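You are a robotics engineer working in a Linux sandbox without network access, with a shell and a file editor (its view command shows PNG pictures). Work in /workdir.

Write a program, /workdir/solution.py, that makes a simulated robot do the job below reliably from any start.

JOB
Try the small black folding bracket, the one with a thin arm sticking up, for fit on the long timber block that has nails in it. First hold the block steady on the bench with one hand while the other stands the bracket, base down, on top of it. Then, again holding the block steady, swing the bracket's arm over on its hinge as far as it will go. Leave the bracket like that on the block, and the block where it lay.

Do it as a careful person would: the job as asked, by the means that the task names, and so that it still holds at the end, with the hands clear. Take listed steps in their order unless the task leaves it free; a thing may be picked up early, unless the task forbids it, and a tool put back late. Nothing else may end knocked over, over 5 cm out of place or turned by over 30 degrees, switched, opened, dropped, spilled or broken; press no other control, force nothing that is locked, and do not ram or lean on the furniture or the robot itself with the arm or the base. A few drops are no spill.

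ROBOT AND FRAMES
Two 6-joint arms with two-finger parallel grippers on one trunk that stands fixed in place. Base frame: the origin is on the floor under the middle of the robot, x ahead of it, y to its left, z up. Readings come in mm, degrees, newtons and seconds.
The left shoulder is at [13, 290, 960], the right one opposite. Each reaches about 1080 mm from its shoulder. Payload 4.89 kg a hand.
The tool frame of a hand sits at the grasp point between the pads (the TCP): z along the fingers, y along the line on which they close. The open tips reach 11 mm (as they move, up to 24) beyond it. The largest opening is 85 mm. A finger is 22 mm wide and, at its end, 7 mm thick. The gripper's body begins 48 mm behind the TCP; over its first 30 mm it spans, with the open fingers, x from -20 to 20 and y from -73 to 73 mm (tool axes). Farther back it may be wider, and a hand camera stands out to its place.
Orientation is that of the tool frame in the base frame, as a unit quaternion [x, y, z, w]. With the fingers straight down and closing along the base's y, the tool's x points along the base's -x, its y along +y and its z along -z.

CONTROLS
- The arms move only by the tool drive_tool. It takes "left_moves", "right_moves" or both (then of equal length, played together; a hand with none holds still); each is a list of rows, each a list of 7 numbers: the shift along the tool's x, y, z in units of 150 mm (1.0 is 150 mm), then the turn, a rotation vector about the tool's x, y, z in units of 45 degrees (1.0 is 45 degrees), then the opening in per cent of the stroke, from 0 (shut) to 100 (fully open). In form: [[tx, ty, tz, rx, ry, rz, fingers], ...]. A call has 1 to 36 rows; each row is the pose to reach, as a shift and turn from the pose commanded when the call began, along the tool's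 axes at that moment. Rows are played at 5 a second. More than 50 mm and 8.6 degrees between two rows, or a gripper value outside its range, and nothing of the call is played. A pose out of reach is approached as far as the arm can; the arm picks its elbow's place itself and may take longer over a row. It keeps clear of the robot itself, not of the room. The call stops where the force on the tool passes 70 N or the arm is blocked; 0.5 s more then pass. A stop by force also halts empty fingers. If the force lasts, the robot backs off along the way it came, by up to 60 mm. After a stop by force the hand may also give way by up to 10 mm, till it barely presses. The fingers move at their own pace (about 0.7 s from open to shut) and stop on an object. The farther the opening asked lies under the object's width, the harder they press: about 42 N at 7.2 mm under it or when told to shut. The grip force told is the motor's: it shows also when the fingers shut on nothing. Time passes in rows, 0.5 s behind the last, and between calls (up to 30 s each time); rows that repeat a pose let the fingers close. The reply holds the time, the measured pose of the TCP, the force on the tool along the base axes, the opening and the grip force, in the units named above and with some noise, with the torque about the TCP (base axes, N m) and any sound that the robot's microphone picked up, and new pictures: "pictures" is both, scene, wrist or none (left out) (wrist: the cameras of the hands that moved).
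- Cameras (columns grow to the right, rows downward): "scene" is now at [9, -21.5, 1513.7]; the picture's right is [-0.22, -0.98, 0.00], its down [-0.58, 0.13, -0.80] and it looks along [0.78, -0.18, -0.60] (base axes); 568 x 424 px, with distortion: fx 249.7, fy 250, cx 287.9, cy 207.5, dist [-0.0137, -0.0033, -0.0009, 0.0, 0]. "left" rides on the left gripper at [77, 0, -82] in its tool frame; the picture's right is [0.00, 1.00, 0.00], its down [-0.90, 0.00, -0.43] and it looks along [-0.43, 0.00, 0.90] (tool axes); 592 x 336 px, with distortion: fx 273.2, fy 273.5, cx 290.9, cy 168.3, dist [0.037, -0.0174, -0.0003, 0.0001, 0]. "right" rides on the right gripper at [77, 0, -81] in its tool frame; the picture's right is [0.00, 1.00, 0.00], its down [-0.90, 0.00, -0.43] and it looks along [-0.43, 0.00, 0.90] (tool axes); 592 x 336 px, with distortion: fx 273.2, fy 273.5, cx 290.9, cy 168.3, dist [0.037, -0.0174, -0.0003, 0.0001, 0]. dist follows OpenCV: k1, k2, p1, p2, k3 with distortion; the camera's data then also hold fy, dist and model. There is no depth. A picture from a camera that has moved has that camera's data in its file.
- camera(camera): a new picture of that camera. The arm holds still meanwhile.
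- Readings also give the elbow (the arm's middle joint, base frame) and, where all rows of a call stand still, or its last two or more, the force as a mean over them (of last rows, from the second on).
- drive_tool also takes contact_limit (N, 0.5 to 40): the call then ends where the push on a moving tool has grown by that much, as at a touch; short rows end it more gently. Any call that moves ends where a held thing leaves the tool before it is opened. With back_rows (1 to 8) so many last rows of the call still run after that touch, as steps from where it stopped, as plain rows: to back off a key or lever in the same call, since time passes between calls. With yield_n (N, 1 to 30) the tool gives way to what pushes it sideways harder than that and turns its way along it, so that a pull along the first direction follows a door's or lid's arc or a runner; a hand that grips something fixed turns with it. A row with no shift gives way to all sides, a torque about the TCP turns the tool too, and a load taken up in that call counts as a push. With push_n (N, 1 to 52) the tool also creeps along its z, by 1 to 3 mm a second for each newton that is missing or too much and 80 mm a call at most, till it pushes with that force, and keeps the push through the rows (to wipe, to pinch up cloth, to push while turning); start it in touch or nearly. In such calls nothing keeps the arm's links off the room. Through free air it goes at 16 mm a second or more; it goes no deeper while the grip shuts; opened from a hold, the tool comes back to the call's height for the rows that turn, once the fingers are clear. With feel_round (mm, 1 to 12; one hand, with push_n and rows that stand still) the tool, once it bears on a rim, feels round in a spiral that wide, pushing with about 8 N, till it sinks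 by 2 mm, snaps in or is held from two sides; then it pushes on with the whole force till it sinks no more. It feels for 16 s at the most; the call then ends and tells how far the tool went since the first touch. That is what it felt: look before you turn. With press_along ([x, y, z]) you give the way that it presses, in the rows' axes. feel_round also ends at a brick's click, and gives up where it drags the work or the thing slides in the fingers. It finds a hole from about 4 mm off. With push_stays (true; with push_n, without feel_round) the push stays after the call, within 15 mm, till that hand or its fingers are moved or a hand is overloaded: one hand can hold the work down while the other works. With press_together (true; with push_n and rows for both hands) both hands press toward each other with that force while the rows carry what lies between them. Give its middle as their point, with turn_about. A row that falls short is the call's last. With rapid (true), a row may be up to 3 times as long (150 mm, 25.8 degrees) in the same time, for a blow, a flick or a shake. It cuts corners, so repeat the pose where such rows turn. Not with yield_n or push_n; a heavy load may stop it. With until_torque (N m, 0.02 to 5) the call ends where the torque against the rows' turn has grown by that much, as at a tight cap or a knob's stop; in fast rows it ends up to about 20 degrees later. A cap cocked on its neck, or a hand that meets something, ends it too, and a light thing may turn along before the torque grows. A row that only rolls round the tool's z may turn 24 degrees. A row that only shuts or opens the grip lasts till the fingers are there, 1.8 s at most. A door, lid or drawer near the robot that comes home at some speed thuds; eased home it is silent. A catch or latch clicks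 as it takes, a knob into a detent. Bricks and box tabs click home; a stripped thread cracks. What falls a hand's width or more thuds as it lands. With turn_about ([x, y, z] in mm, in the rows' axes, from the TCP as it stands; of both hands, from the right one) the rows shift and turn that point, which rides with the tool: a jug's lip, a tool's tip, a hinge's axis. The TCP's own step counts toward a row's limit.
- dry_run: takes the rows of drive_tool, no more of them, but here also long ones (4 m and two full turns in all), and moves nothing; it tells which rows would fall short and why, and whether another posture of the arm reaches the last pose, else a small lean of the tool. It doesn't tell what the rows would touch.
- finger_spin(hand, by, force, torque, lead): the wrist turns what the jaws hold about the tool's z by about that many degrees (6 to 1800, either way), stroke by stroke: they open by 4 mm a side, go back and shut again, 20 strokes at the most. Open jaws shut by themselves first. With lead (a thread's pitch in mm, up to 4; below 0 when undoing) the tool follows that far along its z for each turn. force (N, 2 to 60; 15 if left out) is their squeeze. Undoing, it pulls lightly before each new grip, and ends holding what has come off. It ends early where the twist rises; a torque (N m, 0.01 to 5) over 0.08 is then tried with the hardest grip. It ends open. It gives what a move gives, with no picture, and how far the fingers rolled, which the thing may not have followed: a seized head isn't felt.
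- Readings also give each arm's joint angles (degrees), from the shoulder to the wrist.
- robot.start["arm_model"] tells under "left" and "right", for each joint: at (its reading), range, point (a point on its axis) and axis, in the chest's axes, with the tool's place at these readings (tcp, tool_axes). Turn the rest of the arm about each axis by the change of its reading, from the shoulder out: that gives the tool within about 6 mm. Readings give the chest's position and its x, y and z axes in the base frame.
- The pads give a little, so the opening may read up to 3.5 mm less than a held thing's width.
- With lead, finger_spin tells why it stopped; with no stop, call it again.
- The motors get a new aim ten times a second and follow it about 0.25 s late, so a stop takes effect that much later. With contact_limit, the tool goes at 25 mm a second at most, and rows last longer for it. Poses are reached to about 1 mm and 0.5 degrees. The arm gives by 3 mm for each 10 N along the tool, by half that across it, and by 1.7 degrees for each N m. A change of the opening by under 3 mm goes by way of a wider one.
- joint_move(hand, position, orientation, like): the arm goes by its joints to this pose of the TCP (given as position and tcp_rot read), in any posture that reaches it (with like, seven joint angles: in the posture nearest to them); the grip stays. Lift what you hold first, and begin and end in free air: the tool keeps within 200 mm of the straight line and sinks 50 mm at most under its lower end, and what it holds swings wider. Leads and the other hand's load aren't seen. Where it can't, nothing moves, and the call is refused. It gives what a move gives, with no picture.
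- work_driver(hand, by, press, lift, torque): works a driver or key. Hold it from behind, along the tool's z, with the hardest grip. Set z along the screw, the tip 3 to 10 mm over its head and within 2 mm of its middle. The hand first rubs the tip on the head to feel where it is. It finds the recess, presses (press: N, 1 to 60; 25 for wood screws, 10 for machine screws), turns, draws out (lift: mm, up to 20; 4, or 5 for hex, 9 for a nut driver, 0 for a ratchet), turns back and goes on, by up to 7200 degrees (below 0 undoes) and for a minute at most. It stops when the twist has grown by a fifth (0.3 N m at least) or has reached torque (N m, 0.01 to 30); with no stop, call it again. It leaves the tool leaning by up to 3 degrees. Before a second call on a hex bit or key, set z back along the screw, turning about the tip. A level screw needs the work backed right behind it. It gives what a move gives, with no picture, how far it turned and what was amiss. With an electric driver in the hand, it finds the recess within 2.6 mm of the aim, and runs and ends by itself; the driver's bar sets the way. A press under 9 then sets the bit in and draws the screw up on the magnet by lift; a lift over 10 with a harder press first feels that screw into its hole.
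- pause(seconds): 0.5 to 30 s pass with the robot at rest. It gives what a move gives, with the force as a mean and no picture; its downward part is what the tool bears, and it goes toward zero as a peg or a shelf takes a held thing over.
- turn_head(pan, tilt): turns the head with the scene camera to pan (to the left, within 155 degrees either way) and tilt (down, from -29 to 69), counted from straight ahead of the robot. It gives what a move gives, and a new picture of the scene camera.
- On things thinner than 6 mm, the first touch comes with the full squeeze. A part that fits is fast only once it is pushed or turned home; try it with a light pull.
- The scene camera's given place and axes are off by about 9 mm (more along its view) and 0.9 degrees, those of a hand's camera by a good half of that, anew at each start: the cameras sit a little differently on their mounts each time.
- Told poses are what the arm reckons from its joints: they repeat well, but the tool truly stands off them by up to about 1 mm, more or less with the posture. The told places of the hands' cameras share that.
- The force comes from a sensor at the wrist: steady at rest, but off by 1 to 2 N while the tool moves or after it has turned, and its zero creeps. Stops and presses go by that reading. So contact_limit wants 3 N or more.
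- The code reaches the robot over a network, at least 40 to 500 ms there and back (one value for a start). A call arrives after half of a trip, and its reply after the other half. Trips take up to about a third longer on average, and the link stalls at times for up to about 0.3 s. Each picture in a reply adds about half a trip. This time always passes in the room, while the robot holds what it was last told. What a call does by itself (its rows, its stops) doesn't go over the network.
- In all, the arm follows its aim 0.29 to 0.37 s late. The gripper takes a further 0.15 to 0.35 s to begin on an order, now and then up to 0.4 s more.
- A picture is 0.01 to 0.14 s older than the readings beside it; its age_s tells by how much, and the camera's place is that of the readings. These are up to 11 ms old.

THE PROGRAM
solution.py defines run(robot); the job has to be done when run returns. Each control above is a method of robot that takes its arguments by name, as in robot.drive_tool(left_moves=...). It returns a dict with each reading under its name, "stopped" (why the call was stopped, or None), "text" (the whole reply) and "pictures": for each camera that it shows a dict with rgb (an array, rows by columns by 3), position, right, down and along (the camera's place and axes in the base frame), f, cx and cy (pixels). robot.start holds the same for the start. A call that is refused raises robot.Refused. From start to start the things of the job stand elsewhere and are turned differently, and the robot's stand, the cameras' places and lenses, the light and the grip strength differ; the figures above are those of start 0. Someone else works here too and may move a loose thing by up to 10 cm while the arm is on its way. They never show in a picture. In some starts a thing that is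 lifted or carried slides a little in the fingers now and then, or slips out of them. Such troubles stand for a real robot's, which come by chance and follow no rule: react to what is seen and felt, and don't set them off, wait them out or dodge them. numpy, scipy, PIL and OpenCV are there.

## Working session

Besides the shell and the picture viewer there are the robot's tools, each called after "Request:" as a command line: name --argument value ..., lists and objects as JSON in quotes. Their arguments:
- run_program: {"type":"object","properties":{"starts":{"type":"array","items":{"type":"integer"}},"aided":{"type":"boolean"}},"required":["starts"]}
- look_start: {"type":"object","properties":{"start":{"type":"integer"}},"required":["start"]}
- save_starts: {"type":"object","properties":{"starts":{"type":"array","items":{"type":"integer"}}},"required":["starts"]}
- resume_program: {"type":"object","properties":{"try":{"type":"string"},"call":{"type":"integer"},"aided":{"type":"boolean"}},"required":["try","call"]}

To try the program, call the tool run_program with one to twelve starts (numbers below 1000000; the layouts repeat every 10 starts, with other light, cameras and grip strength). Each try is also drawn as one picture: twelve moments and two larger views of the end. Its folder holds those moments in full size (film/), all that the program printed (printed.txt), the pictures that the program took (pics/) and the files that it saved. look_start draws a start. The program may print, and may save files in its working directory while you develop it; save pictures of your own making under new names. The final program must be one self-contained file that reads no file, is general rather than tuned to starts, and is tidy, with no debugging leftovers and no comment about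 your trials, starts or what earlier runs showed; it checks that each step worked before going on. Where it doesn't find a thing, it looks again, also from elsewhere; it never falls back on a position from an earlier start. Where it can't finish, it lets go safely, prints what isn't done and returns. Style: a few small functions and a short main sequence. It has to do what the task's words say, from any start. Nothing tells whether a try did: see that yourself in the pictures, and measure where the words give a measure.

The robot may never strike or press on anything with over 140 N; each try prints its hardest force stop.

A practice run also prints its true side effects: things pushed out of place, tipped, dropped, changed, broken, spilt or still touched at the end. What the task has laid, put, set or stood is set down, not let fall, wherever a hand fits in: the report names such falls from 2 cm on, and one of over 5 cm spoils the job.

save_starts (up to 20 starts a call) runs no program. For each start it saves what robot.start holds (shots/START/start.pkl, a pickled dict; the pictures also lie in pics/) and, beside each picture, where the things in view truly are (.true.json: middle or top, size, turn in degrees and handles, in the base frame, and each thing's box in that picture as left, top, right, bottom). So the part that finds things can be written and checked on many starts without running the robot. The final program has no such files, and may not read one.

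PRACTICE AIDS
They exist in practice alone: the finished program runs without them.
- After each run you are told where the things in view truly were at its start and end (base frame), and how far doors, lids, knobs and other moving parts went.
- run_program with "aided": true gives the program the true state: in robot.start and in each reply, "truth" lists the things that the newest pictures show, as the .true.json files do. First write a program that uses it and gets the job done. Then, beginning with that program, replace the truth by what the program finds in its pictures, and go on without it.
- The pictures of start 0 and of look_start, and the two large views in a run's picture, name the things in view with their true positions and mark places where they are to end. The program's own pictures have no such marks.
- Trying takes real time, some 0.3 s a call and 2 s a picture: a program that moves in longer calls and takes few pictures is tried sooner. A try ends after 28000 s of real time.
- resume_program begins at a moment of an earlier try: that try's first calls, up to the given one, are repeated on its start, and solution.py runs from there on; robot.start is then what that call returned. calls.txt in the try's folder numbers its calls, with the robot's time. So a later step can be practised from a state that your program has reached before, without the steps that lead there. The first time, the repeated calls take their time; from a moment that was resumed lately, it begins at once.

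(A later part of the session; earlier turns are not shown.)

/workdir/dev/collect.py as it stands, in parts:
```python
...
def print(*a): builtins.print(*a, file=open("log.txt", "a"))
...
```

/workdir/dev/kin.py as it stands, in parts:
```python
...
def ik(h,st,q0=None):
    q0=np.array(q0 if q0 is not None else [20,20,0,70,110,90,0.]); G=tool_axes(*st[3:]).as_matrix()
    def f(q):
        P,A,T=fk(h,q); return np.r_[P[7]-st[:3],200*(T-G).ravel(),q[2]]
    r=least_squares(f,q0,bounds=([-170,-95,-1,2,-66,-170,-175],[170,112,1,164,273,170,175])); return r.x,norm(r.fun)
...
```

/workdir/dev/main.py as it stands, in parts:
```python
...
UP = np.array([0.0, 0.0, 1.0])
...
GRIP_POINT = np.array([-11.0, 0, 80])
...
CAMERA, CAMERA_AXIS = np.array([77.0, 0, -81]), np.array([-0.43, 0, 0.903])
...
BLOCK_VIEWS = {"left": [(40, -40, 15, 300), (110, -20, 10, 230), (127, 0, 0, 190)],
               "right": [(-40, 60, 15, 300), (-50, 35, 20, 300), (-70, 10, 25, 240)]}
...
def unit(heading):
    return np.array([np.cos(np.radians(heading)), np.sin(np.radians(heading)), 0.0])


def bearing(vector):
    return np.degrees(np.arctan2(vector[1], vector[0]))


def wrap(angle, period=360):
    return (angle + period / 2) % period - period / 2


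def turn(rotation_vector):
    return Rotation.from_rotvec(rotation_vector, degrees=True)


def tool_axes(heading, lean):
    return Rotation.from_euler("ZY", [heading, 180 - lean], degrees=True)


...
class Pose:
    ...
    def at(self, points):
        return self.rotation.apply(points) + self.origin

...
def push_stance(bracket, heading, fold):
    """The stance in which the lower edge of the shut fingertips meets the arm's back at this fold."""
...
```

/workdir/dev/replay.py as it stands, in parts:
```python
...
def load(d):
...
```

```bash
cd /workdir; cat > dev/grid.py <<'EOF'
from kin import *
from itertools import product
def reach(h,st):
    """distance shoulder-wrist1 for the usual posture; limit 817"""
    z=tool_axes(*st[3:]).apply(UP); W=np.array(st[:3])-242*z-[60,420 if h=='left' else -420,960]
    rho=np.hypot(*W[:2]); a=bearing(W)+np.degrees(np.arcsin(131/rho))*(1 if h=='left' else -1); u=unit(a); n=unit(a+90)
    d=np.cross(z,n); d/=norm(d)
    if d@u<0: d=-d
    return np.hypot(W@u-100*d@u,W[2]-100*d[2])
def look(place,heading,lean,distance): return np.array([*place-tool_axes(heading,lean).apply(CAMERA+distance*CAMERA_AXIS),heading,lean])
if __name__=='__main__':
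  st=[700,100,1100,40,25]; q,r=ik('right',st); print(reach('right',st),q[3],np.sqrt(425**2+392**2+2*425*392*np.cos(np.radians(q[3]))))
  for rule in ('45','clip'):
    print(rule)
    for x,y in ((640,40),(750,40),(640,270),(700,260),(750,200),(750,280),(800,300)):
        o=[]
        for ahead in (-32,-15,0,15,32):
            spot=np.array([x,y,1010.])-41*unit(ahead+90); rad=bearing(spot-[13,-290,0]); h=ahead+45 if rule=='45' else np.clip(rad,ahead,ahead+45)
            need=next((L for L in range(15,61,5) if max(reach('right',[*(spot+UP*145+unit(h)*18),h,L]),reach('right',[*(spot+UP*165+unit(h)*35),h,L]))<808),99)
            o.append(f"r{norm(spot[:2]-[13,-290]):.0f} d{h-rad:.0f} L{need}")
        print((x,y),' | '.join(o))
EOF
cd dev; python grid.py
```

```text
696.181310645015 63.308037435041605 695.6725750072678
45
(640, 40) r673 d-13 L15 | r681 d5 L15 | r690 d20 L15 | r701 d36 L15 | r713 d53 L15
(750, 40) r774 d-9 L15 | r782 d8 L15 | r792 d24 L15 | r802 d39 L15 | r814 d56 L20
(640, 270) r801 d-28 L30 | r807 d-10 L25 | r814 d5 L25 | r823 d21 L30 | r835 d38 L35
(700, 260) r841 d-25 L35 | r847 d-7 L35 | r855 d8 L35 | r864 d24 L35 | r876 d41 L45
(750, 200) r848 d-19 L35 | r855 d-2 L30 | r863 d14 L35 | r873 d29 L35 | r885 d46 L45
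(750, 280) r893 d-24 L50 | r899 d-6 L45 | r907 d9 L45 | r917 d25 L50 | r929 d42 L60
(800, 300) r945 d-23 L99 | r952 d-5 L60 | r960 d10 L99 | r969 d25 L99 | r981 d43 L99
clip
(640, 40) r673 d-13 L15 | r681 d0 L15 | r690 d0 L15 | r701 d0 L15 | r713 d8 L15
(750, 40) r774 d-9 L15 | r782 d0 L15 | r792 d0 L15 | r802 d0 L15 | r814 d11 L20
(640, 270) r801 d-28 L30 | r807 d-10 L25 | r814 d0 L25 | r823 d0 L30 | r835 d0 L30
(700, 260) r841 d-25 L35 | r847 d-7 L35 | r855 d0 L35 | r864 d0 L35 | r876 d0 L40
(750, 200) r848 d-19 L35 | r855 d-2 L30 | r863 d0 L35 | r873 d0 L35 | r885 d1 L40
(750, 280) r893 d-24 L50 | r899 d-6 L45 | r907 d0 L45 | r917 d0 L50 | r929 d0 L50
(800, 300) r945 d-23 L99 | r952 d-5 L60 | r960 d0 L99 | r969 d0 L99 | r981 d0 L99
```

```bash
cd /workdir/dev; cat > grid2.py <<'EOF'
from grid import *
from multiprocessing import Pool
def case(a):
    x,y,ahead,lh,ll=a; c=np.array([x,y,1010.]); u=unit(ahead+90); out={}
    tip=c+turn(ahead*UP).apply([-20,127,0]); L=[*(tip-24*tool_axes(ahead+lh,ll).apply(UP)),ahead+lh,ll]
    ql,r=ik('left',L,[10,20,0,80,110,90,lh]); out['left']=(round(reach('left',L)),round(r),round(ql[6]))
    spot=c-41*u; outw=bearing(spot-[13,-290,0]); lean=np.clip(25+(norm(spot[:2]-[13,-290])-790)/4,25,50); h=ahead+45
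    S={f'v{i}':look(c+l*u,ahead+s,le,d) for i,(l,s,le,d) in enumerate(BLOCK_VIEWS['right'])}
    S['insp']=look(spot+40*UP,outw+50+np.clip(wrap(h+40-outw,180),-45,45),20,270)
    for sense in (0,180):
        B=Pose(spot-7.5*unit(h+sense),turn((h+sense)*UP)); zt=tool_axes(h,lean).apply(UP)
        S[f'over{sense}']=np.array([*B.at(GRIP_POINT)-5*zt+60*UP,h,lean]); S[f'back{sense}']=np.array([*B.at(GRIP_POINT)-80*zt,h,lean])
        import main; main.LEAN=lean
        S[f'f0{sense}']=push_stance(B,h,-8)+[*50*UP-10*unit(h+sense),0,0]; S[f'f1{sense}']=push_stance(B,h,55); S[f'up{sense}']=push_stance(B,h,55)+[0,0,80,0,0]
    g={k:gap(ql,ik('right',s)[0],0,85 if k[0] in 'vi' else 50 if k[0]=='b' else 5) for k,s in S.items()}; R={k:round(reach('right',s)) for k,s in S.items()}
    k=min(g,key=g.get); return f"{a[:3]} left {out['left']} lean {lean:.0f} gap {k}{g[k]} far {[(k,v) for k,v in R.items() if v>812]}"
if __name__=='__main__':
  with Pool(2) as p:
    for lh,ll in ((-60,20),):
        print(lh,ll); print('\n'.join(p.map(case,[(x,y,a,lh,ll) for x,y in ((630,30),(750,30),(640,270),(740,260)) for a in (-32,0,32)])))
  for P in ((560,-400),(810,-100),(810,-400),(880,-150),(560,-80)):
    o=bearing(np.array(P)-[13,-290]); print(P,[round(reach('right',look(np.array([*P,980.]),o+s,20,270))) for s in (5,50,95)],[[round(reach('right',[*P,z,o+s,l])) for s in(-90,0,90)] for z,l in ((1024,25),(1154,25),(1154,45))])
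EOF
OMP_NUM_THREADS=1 python grid2.py
```

```text
-60 20
(630, 30, -32) left (613, 0, -88) lean 25 gap f10(133, 'body', 'body') far []
(630, 30, 0) left (507, 0, -53) lean 25 gap f10(133, 'body', 'body') far []
(630, 30, 32) left (451, 0, -12) lean 25 gap insp(119, 'w3', 'finger') far []
(750, 30, -32) left (719, 0, -88) lean 25 gap f10(133, 'body', 'body') far []
(750, 30, 0) left (608, 0, -54) lean 25 gap f10(133, 'body', 'body') far [('insp', 839)]
(750, 30, 32) left (543, 0, -15) lean 30 gap insp(113, 'w3', 'finger') far []
(640, 270, -32) left (609, 0, -111) lean 28 gap f0180(103, 'w1', 'body') far []
(640, 270, 0) left (497, 0, -81) lean 31 gap f0180(129, 'w3', 'body') far [('insp', 899)]
(640, 270, 32) left (405, 0, -44) lean 36 gap f0180(131, 'w3', 'finger') far [('insp', 915)]
(740, 260, -32) left (697, 0, -107) lean 46 gap f0180(119, 'w1', 'body') far [('v2', 813), ('insp', 860)]
(740, 260, 0) left (581, 0, -76) lean 49 gap f0180(133, 'w3', 'finger') far [('insp', 953)]
(740, 260, 32) left (487, 0, -39) lean 50 gap f0180(134, 'w3', 'finger') far [('v0', 869), ('insp', 971)]
(560, -400) [409, 452, 560] [[510, 376, 472], [594, 470, 562], [601, 379, 550]]
(810, -100) [640, 688, 814] [[784, 658, 752], [841, 716, 811], [846, 636, 795]]
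(810, -400) [585, 635, 760] [[723, 596, 693], [784, 660, 757], [788, 577, 743]]
(880, -150) [681, 730, 857] [[828, 703, 797], [882, 758, 853], [886, 679, 838]]
(560, -80) [475, 517, 634] [[598, 465, 557], [671, 544, 635], [680, 457, 618]]
```

```bash
cd /workdir; cat > dev/slips.py <<'EOF'
import pickle,sys,glob,numpy as np
for d in sorted(sum((glob.glob('/workdir/runs/'+p) for p in sys.argv[1:]),[])):
    log=pickle.load(open(d+'/log.pkl','rb')); o=[]; was=False; pend=None; first=None; blk=[]
    for i,(n,opt,r,w) in enumerate(log):
        if n=='drive_tool':
            holds=4<r['right_gripper_width']<40 and r['right_grip_force']>5
            if was and r['right_gripper_width']<4: pend=f"{i}:lost@{[round(v) for v in r['right_position']]}"
            was=holds
        T={t['name']:t for t in r.get('truth',[])}; t=T.get('folding bracket')
        if 'timber block' in T: blk.append(T['timber block']['centre'])
        if pend and t and n=='camera': o.append(f"{pend}->{[round(v) for v in t['centre']]} yaw{t['yaw']:.0f} tilt{t['tilt']} f{T.get('bracket arm',{}).get('now')}"); pend=None
    if blk and np.ptp(blk,axis=0).max()>3: o.append(f"BLOCK MOVED {np.ptp(blk,axis=0)}")
    if o: print(d.split('/')[-1],*o,sep='\n   ')
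EOF
python dev/slips.py '012*'
cat > solution.py <<'EOF'
def run(robot):
    for row in ([-1, 0, 0, 0, 0, 0, 100], [-5, 0, 0, 0, 0, 0, 100], [-1, 1.5, 0, 0, 0, 3, 100]):
        r = robot.dry_run(right_moves=[row]); print({k: v for k, v in r.items()})
EOF
```

```text
012_start104
   28:lost@[770, -198, 1155]->[783, -188, 958] yaw37 tilt0 f7.1
   42:lost@[721, 92, 1155]->[774, -6, 956] yaw59 tilt90 f10.2
012_start108
   30:lost@[642, -158, 1155]->[643, -271, 958] yaw-70 tilt0 f10.4
   44:lost@[645, -128, 1151]->[648, -239, 958] yaw-67 tilt0 f16.4
   56:lost@[653, -124, 1144]->[649, -228, 958] yaw-64 tilt0 f26.7
   66:lost@[653, -239, 1128]->[655, -243, 958] yaw-64 tilt0 f11.4
   80:lost@[654, 164, 1156]->[669, 63, 958] yaw-11 tilt0 f15.5
012_start116
   28:lost@[639, -84, 1154]->[633, -76, 958] yaw131 tilt0 f5.5
```

Request:
resume_program --try "runs/012_start114" --call 2

```text
start 114: the program ran to its end; ended at 4 s after 3 calls; force stops 0; side effects: none; picture: runs/013_start114/film.png
truly, at the start (base frame, mm): timber block middle [712.0, 244.0, 975.0], turned -81.0 degrees; folding bracket middle [781.0, -189.0, 958.0], turned 37.0 degrees; bracket arm middle [763.0, -202.0, 995.0], turned to 0.0 degrees (shut 0.0, open 55.0); black combination spanner middle [876.0, -184.0, 942.0], turned -84.0 degrees
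truly, at the end (base frame, mm): timber block middle [712.0, 244.0, 975.0], turned -81.0 degrees; folding bracket middle [781.0, -189.0, 958.0], turned 37.0 degrees; bracket arm middle [763.0, -202.0, 995.0], turned to 0.0 degrees (shut 0.0, open 55.0); beech dowel middle [711.0, 254.0, 1010.0], slid to 0.0 (shut 0.0, open 25.0); rusty nail middle [726.0, 155.0, 998.0], slid to 0.0 (shut 0.0, open 30.0)
truly, parts that move: bracket arm turns from 0 (shut) to 55 (open) degrees: 0 at the start, 0 to 0 on the way, 0 at the end; beech dowel slides from 0 (shut) to 25 (open) mm: 0 at the start, 0 to 0 on the way, 0 at the end; rusty nail slides from 0 (shut) to 30 (open) mm: 0 at the start, 0 to 0 on the way, 0 at the end
{'stopped': None, 'text': 'every row is in reach', 'every row is in reach': '', 'pictures': {}}
{'stopped': None, 'text': 'right hand would fall short: row 1 (row 1: joint 3 at its end (1 is at the shoulder); short by 591.0 mm and 0.0 degrees; no clear posture reaches the last pose from here)', 'right hand would fall short': 'row 1 (row 1: joint 3 at its end (1 is at the shoulder); short by 591.0 mm and 0.0 degrees; no clear posture reaches the last pose from here)', 'pictures': {}}
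{'stopped': None, 'text': 'right hand would fall short: row 1 (row 1: joint 3 at its end (1 is at the shoulder); short by 94.0 mm and 46.0 degrees; no clear posture reaches the last pose from here; it does with the tool turned by [21.0, -21.0, 4.0] degrees about the base axes)', 'right hand would fall short': 'row 1 (row 1: joint 3 at its end (1 is at the shoulder); short by 94.0 mm and 46.0 degrees; no clear posture reaches the last pose from here; it does with the tool turned by [21.0, -21.0, 4.0] degrees about the base axes)', 'pictures': {}}
```

```bash
cd /workdir && cat dev/main.py
```

```text
"""Stand the folding bracket on the timber block and fold its arm, while the other hand holds the block down.

The hand cameras find the block by the round marks on its top, and the bracket by its black outline.
Lengths are in mm, angles in degrees. A stance of a hand is (x, y, z, heading, lean): the fingers point
down, tipped by lean towards heading, and close across that heading.
"""
from dataclasses import dataclass, replace
from itertools import product

import cv2
import numpy as np
from numpy.linalg import norm
from scipy.optimize import least_squares
from scipy.spatial import cKDTree
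from scipy.spatial.transform import Rotation

UP = np.array([0.0, 0.0, 1.0])
BENCH = 940.0
TRIES = 4

# The block, from the middle of its top: its marks, and the clear spots between its nails and its dowel.
BLOCK_HEIGHT = 70.0
MARKS = np.array([(-104.4, 22.6, 0), (-79.0, 14.3, 0), (-53.5, -18.2, 0), (-27.2, 13.9, 0), (-2.7, -11.8, 0),
                  (23.5, -22.9, 0), (49.4, 16.7, 0), (74.6, -28.2, 0), (100.0, -27.4, 0), (125.7, 18.5, 0)])
CLEAR_SPOTS = np.array([(-56.0, 0, 0), (41.0, 0, 0)])

# The bracket, from under its base, with x the way that the arm folds: (x, z) profile and y span of each part.
WALL = [(-36.4, 0), (51.3, 0), (54.2, 19), (-21.5, 35.4), (-54, 35.4), (-54, 16.5)]
PARTS = [([(-52, 40), (-50, 16), (-40, 9), (-22, 10), (12, 116), (5.7, 116)], (-4, 4)),
         (WALL, (-16, -14)), (WALL, (14, 16)),
         ([(-36.4, 0), (51.3, 0), (51.3, 2), (-36.4, 2)], (-16, 16)),
         ([(-43.4, 16.6), (-36.6, 16.6), (-36.6, 23.4), (-43.4, 23.4)], (-16, 16))]
PIVOT = np.array([-40.0, 0, 20])
BASE_MIDDLE = np.array([7.5, 0, 0])
GRIP_POINT = np.array([-11.0, 0, 80])
BACK_EDGE = np.array([(-26.7, 0, 73.5), (-13.4, 0, 91.0)])
FULL_FOLD = 55.0

# How far a guess of the bracket's pose may be off: along, across, up, roll, pitch, yaw, fold.
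STANDING = np.array([10, 10, 0.7, 0.1, 0.1, 10, 5])
IN_HAND = np.array([8, 1.5, 8, 0.5, 5, 0.5, 5])

# The hand: shut fingertips, the camera in tool axes, and the lean that gives it reach over the block.
TIP_REACH, TIP_HALF_WIDTH = 24.0, 11.0
CAMERA, CAMERA_AXIS = np.array([77.0, 0, -81]), np.array([-0.43, 0, 0.903])
LEAN = 25.0

# Stances to search from, and views of the block: mm to the left of its middle, swing, lean, distance.
LOOKOUTS = {"left": [(560, 210, 1330, 0, 10), (560, 80, 1280, 0, 10), (560, 380, 1280, -20, 10), (470, 200, 1250, 0, 5)],
            "right": [(560, -210, 1330, 0, 10), (560, -400, 1280, 0, 10), (560, -100, 1280, 20, 10), (450, -250, 1280, 0, 5)]}
BLOCK_VIEWS = {"left": [(40, -40, 15, 300), (110, -20, 10, 230), (127, 0, 0, 190)],
               "right": [(-40, 60, 15, 300), (-50, 35, 20, 300), (-70, 10, 25, 240)]}


class NotDone(Exception):
    pass


# ---------------------------------------------------------------- geometry

def unit(heading):
    return np.array([np.cos(np.radians(heading)), np.sin(np.radians(heading)), 0.0])


def bearing(vector):
    return np.degrees(np.arctan2(vector[1], vector[0]))


def wrap(angle, period=360):
    return (angle + period / 2) % period - period / 2


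def turn(rotation_vector):
    return Rotation.from_rotvec(rotation_vector, degrees=True)


def tool_axes(heading, lean):
    return Rotation.from_euler("ZY", [heading, 180 - lean], degrees=True)


@dataclass
class Pose:
    origin: np.ndarray
    rotation: Rotation
    fold: float = 0.0

    def __mul__(self, other):
        return Pose(self.at(other.origin), self.rotation * other.rotation, other.fold)

    def inverse(self):
        return Pose(-self.rotation.inv().apply(self.origin), self.rotation.inv())

    def at(self, points):
        return self.rotation.apply(points) + self.origin

    def on_arm(self, points):
        return self.at(turn([0, self.fold, 0]).apply(points - PIVOT) + PIVOT)

    def heading(self):
        return bearing(self.rotation.apply([1, 0, 0]))

    def stance(self):
        across, along = self.rotation.apply(np.eye(3)[1:])
        heading = wrap(bearing(across) - 90)
        return np.array([*self.origin, heading, np.degrees(np.arctan2(along @ unit(heading), -along[2]))])


# ---------------------------------------------------------------- pictures

def sample(image, pixels):
    return cv2.remap(image, pixels.astype(np.float32), None, cv2.INTER_LINEAR, borderMode=cv2.BORDER_REPLICATE)


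def blur(image, sigma):
    return cv2.GaussianBlur(image, (0, 0), sigma)


def peaks(score, allowed, size, most):
    rows, cols = np.nonzero(allowed & (score == cv2.dilate(score, np.ones((size, size)))))
    best = np.argsort(-score[rows, cols])[:most]
    return rows[best], cols[best]


class View:
    """A hand camera's picture; mount is the running correction (shift, turn) of that camera's told place."""

    def __init__(self, picture, opening, mount):
        self.told, self.opening, self.mount = picture, opening, mount
        self.rgb = picture["rgb"].astype(np.float32)
        self.light = blur(2 * self.rgb.max(-1) - self.rgb.min(-1), 0.7)

    def frame(self):
        axes = np.array([self.told[name] for name in ("right", "down", "along")])
        return self.told["position"] + self.mount[:3] @ axes, turn(self.mount[3:]).as_matrix() @ axes

    def project(self, points):
        position, axes = self.frame()
        x, y, z = np.moveaxis((points - position) @ axes.T, -1, 0)
        x, y = (np.clip(c / np.maximum(z, 1), -1.6, 1.6) for c in (x, y))
        k1, k2, p1, p2, k3 = self.told["dist"]
        r2 = x * x + y * y
        gain = 1 + r2 * (k1 + r2 * (k2 + r2 * k3))
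        u = x * gain + 2 * p1 * x * y + p2 * (r2 + 2 * x * x)
        v = y * gain + 2 * p2 * x * y + p1 * (r2 + 2 * y * y)
        return np.stack([self.told["f"] * u + self.told["cx"], self.told["fy"] * v + self.told["cy"]], -1)

    def shows(self, pixels):
        """Which pixels lie in the picture and clear of the hand's own fingers."""
        u, v = np.moveaxis(pixels, -1, 0)
        height, width = self.light.shape
        beside = np.abs(u - self.told["cx"]) / self.told["f"] > (self.opening / 2 - 6) / 125
        low = (v - self.told["cy"]) / self.told["fy"] > 0.1
        return (u > 2) & (u < width - 3) & (v > 2) & (v < height - 3) & ~(beside & low)

    def plane(self, height, step):
        """A square grid of points at this height, around what the camera looks at."""
        position, axes = self.frame()
        reach = (position[2] - height) / -axes[2, 2]
        span = np.arange(-1.2 * reach, 1.2 * reach, step)
        x, y = np.meshgrid(span, span)
        return position + reach * axes[2] + np.stack([x, y, 0 * x], -1)


# ---------------------------------------------------------------- seeing the block

def round_marks(view, height, step=1.5):
    """Places, at this height, of dark spots that are the size of the block's marks and have wood around them."""
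    grid = view.plane(height, step)
    pixels = view.project(grid)
    red, green, blue = np.moveaxis(np.log(sample(view.rgb, pixels) + 10), -1, 0)
    dy, dx = np.gradient(blur((red + green - blue) / 2, 4.5 / step))
    (dyy, dxy), dxx = np.gradient(dy), np.gradient(dx, axis=1)
    roundness = (dxx + dyy) / 2 - np.hypot((dxx - dyy) / 2, dxy)
    wood = (blur(red - blue, 1) > 0.15) & (green > blue) & (red > green) & (red - green < 0.6)
    inside = ((pixels > 0) & (pixels < view.rgb.shape[1::-1])).all(-1)
    allowed = cv2.erode(np.uint8(inside & wood), np.ones((11, 11)), borderValue=0) > 0
    at = peaks(roundness, allowed & (roundness > 0.002), 7, 60)
    curvature = np.moveaxis(np.array([[dxx[at], dxy[at]], [dxy[at], dyy[at]]]), -1, 0)
    places = grid[at]
    places[:, :2] -= step * np.linalg.solve(curvature, np.stack([dx[at], dy[at]], -1)[..., None])[..., 0]
    return places


def sight_block(view, top):
    """The block's pose by one view, the marks that were found and their pixels; None if it doesn't show."""
    places = round_marks(view, top)
    spots, marks = places[:, 0] + 1j * places[:, 1], MARKS[:, 0] + 1j * MARKS[:, 1]
    a, b = np.nonzero(np.triu(np.abs(marks[:, None] - marks) > 50))
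    ratio = (spots[:, None] - spots)[..., None] / (marks[a] - marks[b])
    spot, _, pair = pairs = np.nonzero(np.abs(np.abs(ratio) - 1) < 0.06)
    if not len(spot):
        return None
    trials = spots[spot, None] + ratio[pairs][:, None] * (marks - marks[a[pair], None])
    miss, nearest = cKDTree(places[:, :2]).query(np.stack([trials.real, trials.imag], -1))
    best = np.minimum(miss, 4).sum(1).argmin()
    found = miss[best] < 3.5
    if found.sum() < 6:
        return None
    rotation = turn(np.angle(ratio[pairs][best], deg=True) * UP)
    seen = places[nearest[best, found]]
    return Pose((seen - rotation.apply(MARKS[found])).mean(0), rotation), MARKS[found], view.project(seen)


def fit_block(views, top, top_doubt):
    """The block's pose by one camera's views, fitted along with that camera's mount; None if they disagree."""
    sightings = [(view, *sighting) for view in views if (sighting := sight_block(view, top))]
    if len(sightings) < 2:
        return None
    mount, guess = views[0].mount, sightings[-1][1]

    def misses(p):
        mount[:] = p[4:]
        pose = Pose(p[:3], turn(p[3] * UP))
        return np.concatenate([view.project(pose.at(marks)) - pixels for view, _, marks, pixels in sightings]).ravel()

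    def errors(p):
        return np.concatenate([misses(p) / 0.6, [(p[2] - top) / top_doubt], p[4:] / [3.5, 3.5, 7, 0.5, 0.5, 0.5]])

    p = least_squares(errors, [*guess.origin, guess.heading(), *mount], loss="soft_l1", f_scale=1.5).x
    if np.std(misses(p)) > 1.5:
        mount[:] = 0
        return None
    return Pose(p[:3], turn(p[3] * UP))


# ---------------------------------------------------------------- seeing the bracket

def bracket_corners(pose):
    arm, *base = (np.array([(x, y, z) for x, z in profile for y in span], float) for profile, span in PARTS)
    return [pose.on_arm(arm), *map(pose.at, base)]


def outline(view, pose):
    """Points on the bracket's silhouette, as weights of its corners, with their pixels and outward normals."""
    corners = [view.project(part) for part in bracket_corners(pose)]
    flat, first, sides = np.concatenate(corners), 0, []
    for part in corners:
        a = cv2.convexHull(part.astype(np.float32), returnPoints=False)[:, 0] + first
        b = np.roll(a, -1)
        along = flat[b] - flat[a]
        length = norm(along, axis=1) + 1e-9
        sides.append((a, b, length, along[:, ::-1] * [1, -1] / length[:, None]))
        first += len(part)
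    a, b, length, normals = map(np.concatenate, zip(*sides))
    counts = (length / max(2.5, length.sum() / 300) + 0.3).astype(int)
    side = np.repeat(np.arange(len(a)), counts)
    share = ((np.arange(len(side)) - (counts.cumsum() - counts)[side] + 0.5) / counts[side])[:, None]
    weights = np.eye(len(flat))[a[side]] * (1 - share) + np.eye(len(flat))[b[side]] * share
    pixels, normals = weights @ flat, normals[side]
    keep = np.ones(len(side), bool)
    for start, _, _, outward in sides:
        for gap in (0.5, 3):
            keep &= ((pixels + gap * normals) @ outward.T > (flat[start] * outward).sum(1)).any(1)
    return weights[keep], pixels[keep], normals[keep]


def contrast(view, pixels, normals, gap):
    """From 0 to 1: how plainly it is black inside these points and light outside them."""
    inner, outer = (sample(view.light, pixels + way * gap * normals) for way in (-1, 1))
    return np.clip((outer - inner) / (inner + 25), 0, 1) * view.shows(pixels)


def agreement(view, pose):
    """From 0 to 1: how well the picture bears out the bracket's outline at this pose."""
    _, pixels, normals = outline(view, pose)
    shown = view.shows(pixels).sum()
    return contrast(view, pixels[None], normals, 2).sum() / max(shown, 0.6 * len(pixels)) if shown else 0.0


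def edges(view, pose, reach):
    """For each outline point in view, the strongest dark-to-light step within reach pixels."""
    weights, pixels, normals = outline(view, pose)
    if not len(pixels):
        return weights, pixels, normals
    steps = np.arange(-reach - 1, reach + 1.1, 0.25)
    profile = sample(view.light, pixels[:, None] + steps[:, None] * normals[:, None])
    rise, steps = profile[:, 8:] - profile[:, :-8], steps[4:-4]
    best = (rise / (profile[:, :-8] + 150) * np.exp(-0.5 * (steps / reach) ** 2)).argmax(1)
    near = np.maximum(rise, 0) ** 2 * (np.abs(steps - steps[best, None]) < 1.6) + 1e-9
    pixels = pixels + normals * ((near @ steps) / near.sum(1))[:, None]
    good = view.shows(pixels) & (rise.max(1) > 12)
    return weights[good], pixels[good], normals[good]


def fit_bracket(views, guess, doubt):
    """Refine the bracket's pose, so that its outline lies on the edges in these views."""
    axes = turn(guess.heading() * UP)

    def moved(p):
        shift, twist = axes.apply((p * doubt)[:6].reshape(2, 3))
        return Pose(guess.origin + shift, turn(twist) * guess.rotation, guess.fold + p[6] * doubt[6])

    def errors(p, matches):
        corners = np.concatenate(bracket_corners(moved(p)))
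        misses = np.concatenate([((weights @ view.project(corners) - pixels) * normals).sum(1)
                                 for view, (weights, pixels, normals) in zip(views, matches)])
        return np.concatenate([0.5 * np.sign(misses) * np.sqrt(np.log1p(misses ** 2 / 0.5)), p])

    p = np.zeros(7)
    for reach in (10, 7, 4, 2.5):
        p = least_squares(errors, p, args=([edges(view, moved(p), reach) for view in views],), max_nfev=8).x
    return moved(p)


def best_fit(view, guesses, doubt):
    fits = [fit_bracket([view], guess, doubt) for guess in guesses]
    return max(fits, key=lambda pose: agreement(view, pose), default=None)


def search_bracket(view, height, fold, near, radius, step=4):
    """The pose that best explains one of the dark blobs at this height, within radius of a place."""
    grid = view.plane(height + 18, step)
    pixels = view.project(grid)
    light = np.log(sample(view.light, pixels) + 10)
    allowed = view.shows(pixels) & (norm((grid - near)[..., :2], axis=-1) < radius)
    shifts = np.mgrid[-40:41:step, -40:41:step, 0:1].reshape(3, -1).T
    trials = []
    for seed in grid[peaks(blur(light, 40 / step) - blur(light, 10 / step), allowed, 13, 8)] - 18 * UP:
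        moves = view.project(seed + 30 * UP + shifts) - view.project(seed + 30 * UP)
        gap = max(2, step * view.told["f"] / norm(seed - view.told["position"]))
        for pose in (Pose(seed, turn(heading * UP), fold) for heading in range(0, 360, 10)):
            _, pixels, normals = outline(view, pose)
            if len(pixels):
                score = contrast(view, pixels + moves[:, None], normals, gap).mean(1)
                trials.append((score.max(), replace(pose, origin=seed + shifts[score.argmax()])))
    trials.sort(key=lambda trial: -trial[0])
    return best_fit(view, [pose for _, pose in trials[:6]], STANDING)


def sight_bracket(view, block, near, radius, least=0.75):
    """The bracket's pose, on the bench or on the block, within radius of a place; None if it doesn't show."""
    best, top = None, block.origin[2]
    for fold, place in product((0, 15, 30, 50), ((top - BLOCK_HEIGHT, near, radius), (top, block.origin, 160))):
        pose = search_bracket(view, place[0], fold, *place[1:])
        if pose and agreement(view, pose) > least:
            best, least = pose, agreement(view, pose)
        if least > 0.9:
            break
    return best


# ---------------------------------------------------------------- moving

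class Hand:
    """One arm with its gripper and camera; readings is shared by both hands and kept up to date."""

    def __init__(self, robot, side, readings):
        self.robot, self.side, self.readings = robot, side, readings
        self.shoulder = np.array([13, 290 if side == "left" else -290, 960])
        self.opening, self.mount, self.held = 100, np.zeros(6), None

    def read(self, name):
        return np.array(self.readings[f"{self.side}_{name}"])

    def tool(self):
        return Pose(self.read("position"), Rotation.from_quat(self.read("tcp_rot")))

    def holds_arm(self):
        return self.opening == 0 and 4 < self.read("gripper_width") < 12

    def nearest_heading(self, place, heading, period):
        """Of the headings that differ from this one by periods, the one in which the arm best reaches a place."""
        outward = bearing(place - self.shoulder)
        return outward + wrap(heading - outward, period)

    def follow(self, stances, **options):
        """Drive through the stances; returns why it was stopped, if it was."""
        back = self.tool().inverse()
        steps = [back * Pose(stance[:3], tool_axes(*stance[3:])) for stance in stances]
        rows = [[*map(float, [*step.origin / 150, *step.rotation.as_rotvec(degrees=True) / 45]), self.opening]
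                for step in steps]
        self.readings.update(self.robot.drive_tool(**{f"{self.side}_moves": rows}, **options))
        return self.readings["stopped"]

    def move(self, goal, step=40, **options):
        """Drive straight to a stance, in rows of at most step; returns why it was stopped, if it was."""
        for _ in range(TRIES):
            start = self.tool().stance()
            count = int(max(norm((goal - start)[:3]) / step, norm((goal - start)[3:]) / 7.5)) + 1
            stopped = self.follow(np.linspace(start, goal, count + 1)[1:23], **options)
            if stopped or count < 23:
                break
        return stopped

    def shift(self, offset, **options):
        return self.move(self.tool().stance() + [*offset, 0, 0], **options)

    def grip(self, opening):
        self.opening = opening
        self.follow([self.tool().stance()] * 4)

    def view(self):
        picture = self.robot.camera(camera=self.side)["pictures"][self.side]
        return View(picture, self.read("gripper_width"), self.mount)

    def look_from(self, stance):
        self.opening = 100
        self.move(stance)
        return self.view()

    def look_at(self, place, heading, lean, distance):
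        offset = tool_axes(heading, lean).apply(CAMERA + distance * CAMERA_AXIS)
        return self.look_from([*place - offset, heading, lean])


# ---------------------------------------------------------------- holding the block

def facing(block):
    """The heading that looks squarely at the block's long side from the robot."""
    return wrap(block.heading() - 90, 180)


def find_block(hand):
    for lookout in LOOKOUTS[hand.side]:
        if sighting := sight_block(hand.look_from(lookout), BENCH + BLOCK_HEIGHT):
            return sighting[0]
    return None


def measure_block(hand, block, top, top_doubt):
    """Look at the block from several sides; this also corrects the mount of the hand's camera."""
    ahead = facing(block)
    views = [hand.look_at(block.origin + left * unit(ahead + 90), ahead + swing, lean, distance)
             for left, swing, lean, distance in BLOCK_VIEWS[hand.side]]
    return fit_block(views, top, top_doubt)


def press_place(block):
    """Where the fingertips hold the block: on its left end, in front of the row of nails."""
    return block.origin + turn(facing(block) * UP).apply([-20, 127, 0])


def press(hand):
    """Press down with a push that stays; tells whether the hand then bears on something."""
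    hand.follow([hand.tool().stance()] * 10, push_n=15, push_stays=True)
    return hand.read("ft_force")[2] > 8


def press_on_block(hand, block):
    """Bring the shut fingertips down on the block and press; returns the height of its top, or None."""
    above = press_place(block) + (TIP_REACH + 60) * UP
    hand.opening = 0
    hand.move([*above, facing(block), 0])
    touched = hand.shift(-70 * UP, step=4, contact_limit=5)
    top = hand.tool().origin[2] - TIP_REACH
    return top if touched and abs(top - block.origin[2]) < 7 and press(hand) else None


def hold_block(left, right):
    """Hold the block down with the left hand; returns the block's pose as the right hand sees it."""
    for _ in range(TRIES):
        right.move(LOOKOUTS["right"][0])
        block = find_block(left)
        block = block and measure_block(left, block, BENCH + BLOCK_HEIGHT, 4)
        top = block and press_on_block(left, block)
        block = top and measure_block(right, block, top, 0.7)
        if block and norm((left.tool().origin - press_place(block))[:2]) < 15:
            return block
        print("The block is not where it was expected; looking again.")
        left.shift(80 * UP)
    raise NotDone("the block could not be found and held, so the bracket is neither on it nor folded")


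def keep_holding(left):
    if left.read("ft_force")[2] < 8 and not press(left):
        raise NotDone("the hold on the block was lost before the bracket was on it and folded")


# ---------------------------------------------------------------- standing the bracket on the block

def inspect_bracket(hand, block, guess):
    """Look at the bracket from its side, or nearly; returns its pose, or None, and the view."""
    outward = bearing(guess.origin - hand.shoulder)
    swing = np.clip(wrap(guess.heading() + 90 - outward, 180), -45, 45)
    view = hand.look_at(guess.origin + 40 * UP, outward + swing, 20, 270)
    there = best_fit(view, [replace(guess, fold=fold) for fold in range(0, 57, 8)], STANDING)
    score = agreement(view, there)
    elsewhere = score < 0.85 and sight_bracket(view, block, guess.origin, 150, max(score + 0.03, 0.75))
    return elsewhere or (there if score > 0.55 else None), view


def find_bracket(hand, block):
    """Search the bench and the block; returns the bracket's pose and a close view of it."""
    for lookout in LOOKOUTS[hand.side]:
        guess = sight_bracket(hand.look_from(lookout), block, hand.shoulder, 950)
        bracket, view = inspect_bracket(hand, block, guess) if guess else (None, None)
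        if bracket:
            return bracket, view
    raise NotDone("the bracket was not found standing within reach, so it is neither on the block nor folded")


def grasp_stance(hand, bracket, short=0):
    heading = hand.nearest_heading(bracket.origin, bracket.heading(), 180)
    return [*bracket.on_arm(GRIP_POINT) - tool_axes(heading, LEAN).apply((5 + short) * UP), heading, LEAN]


def let_go(hand):
    hand.grip(60)
    hand.shift(hand.tool().rotation.apply(-75 * UP))


def pick(hand, bracket, side_view):
    """Take the bracket by its arm, looking on the way that it is still there; tells whether it is held."""
    hand.opening = 60
    hand.move(grasp_stance(hand, bracket, 75))
    view = hand.view()
    bracket = fit_bracket([side_view, view], bracket, STANDING)
    if agreement(view, bracket) < 0.5:
        return False
    if not hand.move(grasp_stance(hand, bracket), step=10, contact_limit=6) and agreement(hand.view(), bracket) > 0.4:
        hand.grip(0)
        hand.held = hand.tool().inverse() * bracket
    if not hand.holds_arm():
        let_go(hand)
    return hand.holds_arm()


def place_on_block(hand, block):
    """The pose for the held bracket: across the nearer clear spot at 45 degrees, where all of its base bears."""
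    spot = min(block.at(CLEAR_SPOTS), key=lambda place: place[1])
    swing = hand.nearest_heading(spot, block.heading() + 45, 90) - hand.tool().stance()[3]
    rotation = turn(((hand.tool() * hand.held).heading() + swing) * UP)
    return Pose(spot - rotation.apply(BASE_MIDDLE), rotation)


def at_height(pose, height):
    return replace(pose, origin=np.array([*pose.origin[:2], height]))


def bring(hand, pose, step, **options):
    """Bring the held bracket to a pose, making up for slides in the fingers; tells whether it was stopped."""
    for _ in range(3):
        stopped = hand.move((pose * hand.held.inverse()).stance(), step, **options)
        if not hand.holds_arm():
            return True
        expected = hand.tool() * hand.held
        slid = [replace(expected, origin=expected.origin - slide * UP) for slide in range(0, 49, 12)]
        seen = best_fit(hand.view(), slid, IN_HAND)
        hand.held = hand.tool().inverse() * seen
        if stopped or norm(seen.origin - pose.origin) < 5:
            break
    return bool(stopped)


def carry(hand, block):
    """Carry the bracket over the block, lower it until it bears, and let go; returns where it should be now."""
    top, place = block.origin[2], place_on_block(hand, block)
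    for pose in (hand.tool() * hand.held, place):
        if hand.holds_arm():
            bring(hand, at_height(pose, top + 60), 25)
    for height, step in [(12, 5)] + [(-15, 2)] * TRIES:
        touched = hand.holds_arm() and bring(hand, at_height(place, top + height), step, contact_limit=5)
        if touched and (hand.tool() * hand.held).origin[2] < top + 7:
            break
    last = hand.tool() * hand.held
    if not hand.holds_arm():
        print("The bracket slipped out of the fingers.")
    let_go(hand)
    over_block = (np.abs(block.inverse().at(last.origin))[:2] < [150, 45]).all()
    return at_height(replace(last, rotation=turn(last.heading() * UP)), top if over_block else top - BLOCK_HEIGHT)


def stands_on_block(bracket, block):
    along, across, height = block.inverse().at(bracket.at(BASE_MIDDLE))
    return abs(along) < 110 and abs(across) < 18 and abs(height) < 4


def stand_bracket(left, right, block):
    """Stand the bracket on the block; returns its pose there."""
    bracket = None
    for _ in range(2 * TRIES):
        if not bracket:
            bracket, view = find_bracket(right, block)
        if stands_on_block(bracket, block):
            return bracket
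        keep_holding(left)
        if pick(right, bracket, view):
            bracket = carry(right, block)
        else:
            print("The bracket was not gripped; looking again.")
        bracket, view = inspect_bracket(right, block, bracket)
    raise NotDone("the bracket does not stand on the block and is not folded")


# ---------------------------------------------------------------- folding the arm

def push_stance(bracket, heading, fold):
    """The stance in which the lower edge of the shut fingertips meets the arm's back at this fold."""
    low, high = replace(bracket, fold=fold).on_arm(BACK_EDGE)
    across, _, along = tool_axes(heading, LEAN).as_matrix().T
    across *= np.sign(across @ (high - low))
    back = np.cross(high - low, bracket.rotation.apply([0, 1, 0]))
    tip = high - TIP_HALF_WIDTH * across if across @ back < 0 else low + TIP_HALF_WIDTH * across
    return np.array([*tip - TIP_REACH * along, heading, LEAN])


def push_arm_over(hand, bracket):
    """Push the arm round its hinge with the shut fingertips until its stop is felt; tells whether it was."""
    heading = hand.nearest_heading(bracket.origin, bracket.heading(), 180)
    first = min(bracket.fold, FULL_FOLD - 5) - 8
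    start, *arc = (push_stance(bracket, heading, fold) for fold in np.linspace(first, FULL_FOLD - 3, 21))
    hand.opening = 0
    hand.move(start + [*50 * UP - 10 * unit(bracket.heading()), 0, 0])
    hand.move(start, step=20)
    felt = hand.follow(arc + [arc[-1] - [0, 0, down, 0, 0] for down in np.arange(1.5, 13, 1.5)], contact_limit=8)
    hand.shift(80 * UP)
    return felt


def fold_arm(left, right, bracket, block):
    for _ in range(TRIES):
        keep_holding(left)
        felt = push_arm_over(right, bracket)
        bracket, _ = inspect_bracket(right, block, bracket)
        if not bracket or not stands_on_block(bracket, block):
            raise NotDone("after the push on its arm, the bracket is not seen standing on the block")
        if felt and bracket.fold > FULL_FOLD - 4:
            return
        print("The arm is not at its stop yet; pushing again.")
    raise NotDone("the bracket stands on the block, but its arm is not folded all the way")


def withdraw(hand):
    """Set down whatever the hand still holds, and lift it clear."""
    if hand.holds_arm():
        hand.shift(-200 * UP, step=4, contact_limit=5)
        let_go(hand)
    hand.shift(max(0, BENCH + 260 - hand.tool().origin[2]) * UP)


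def run(robot):
    readings = dict(robot.start)
    left, right = Hand(robot, "left", readings), Hand(robot, "right", readings)
    try:
        block = hold_block(left, right)
        bracket = stand_bracket(left, right, block)
        fold_arm(left, right, bracket, block)
    except (NotDone, robot.Refused) as reason:
        print("Not done:", reason)
    withdraw(right)
    withdraw(left)
```

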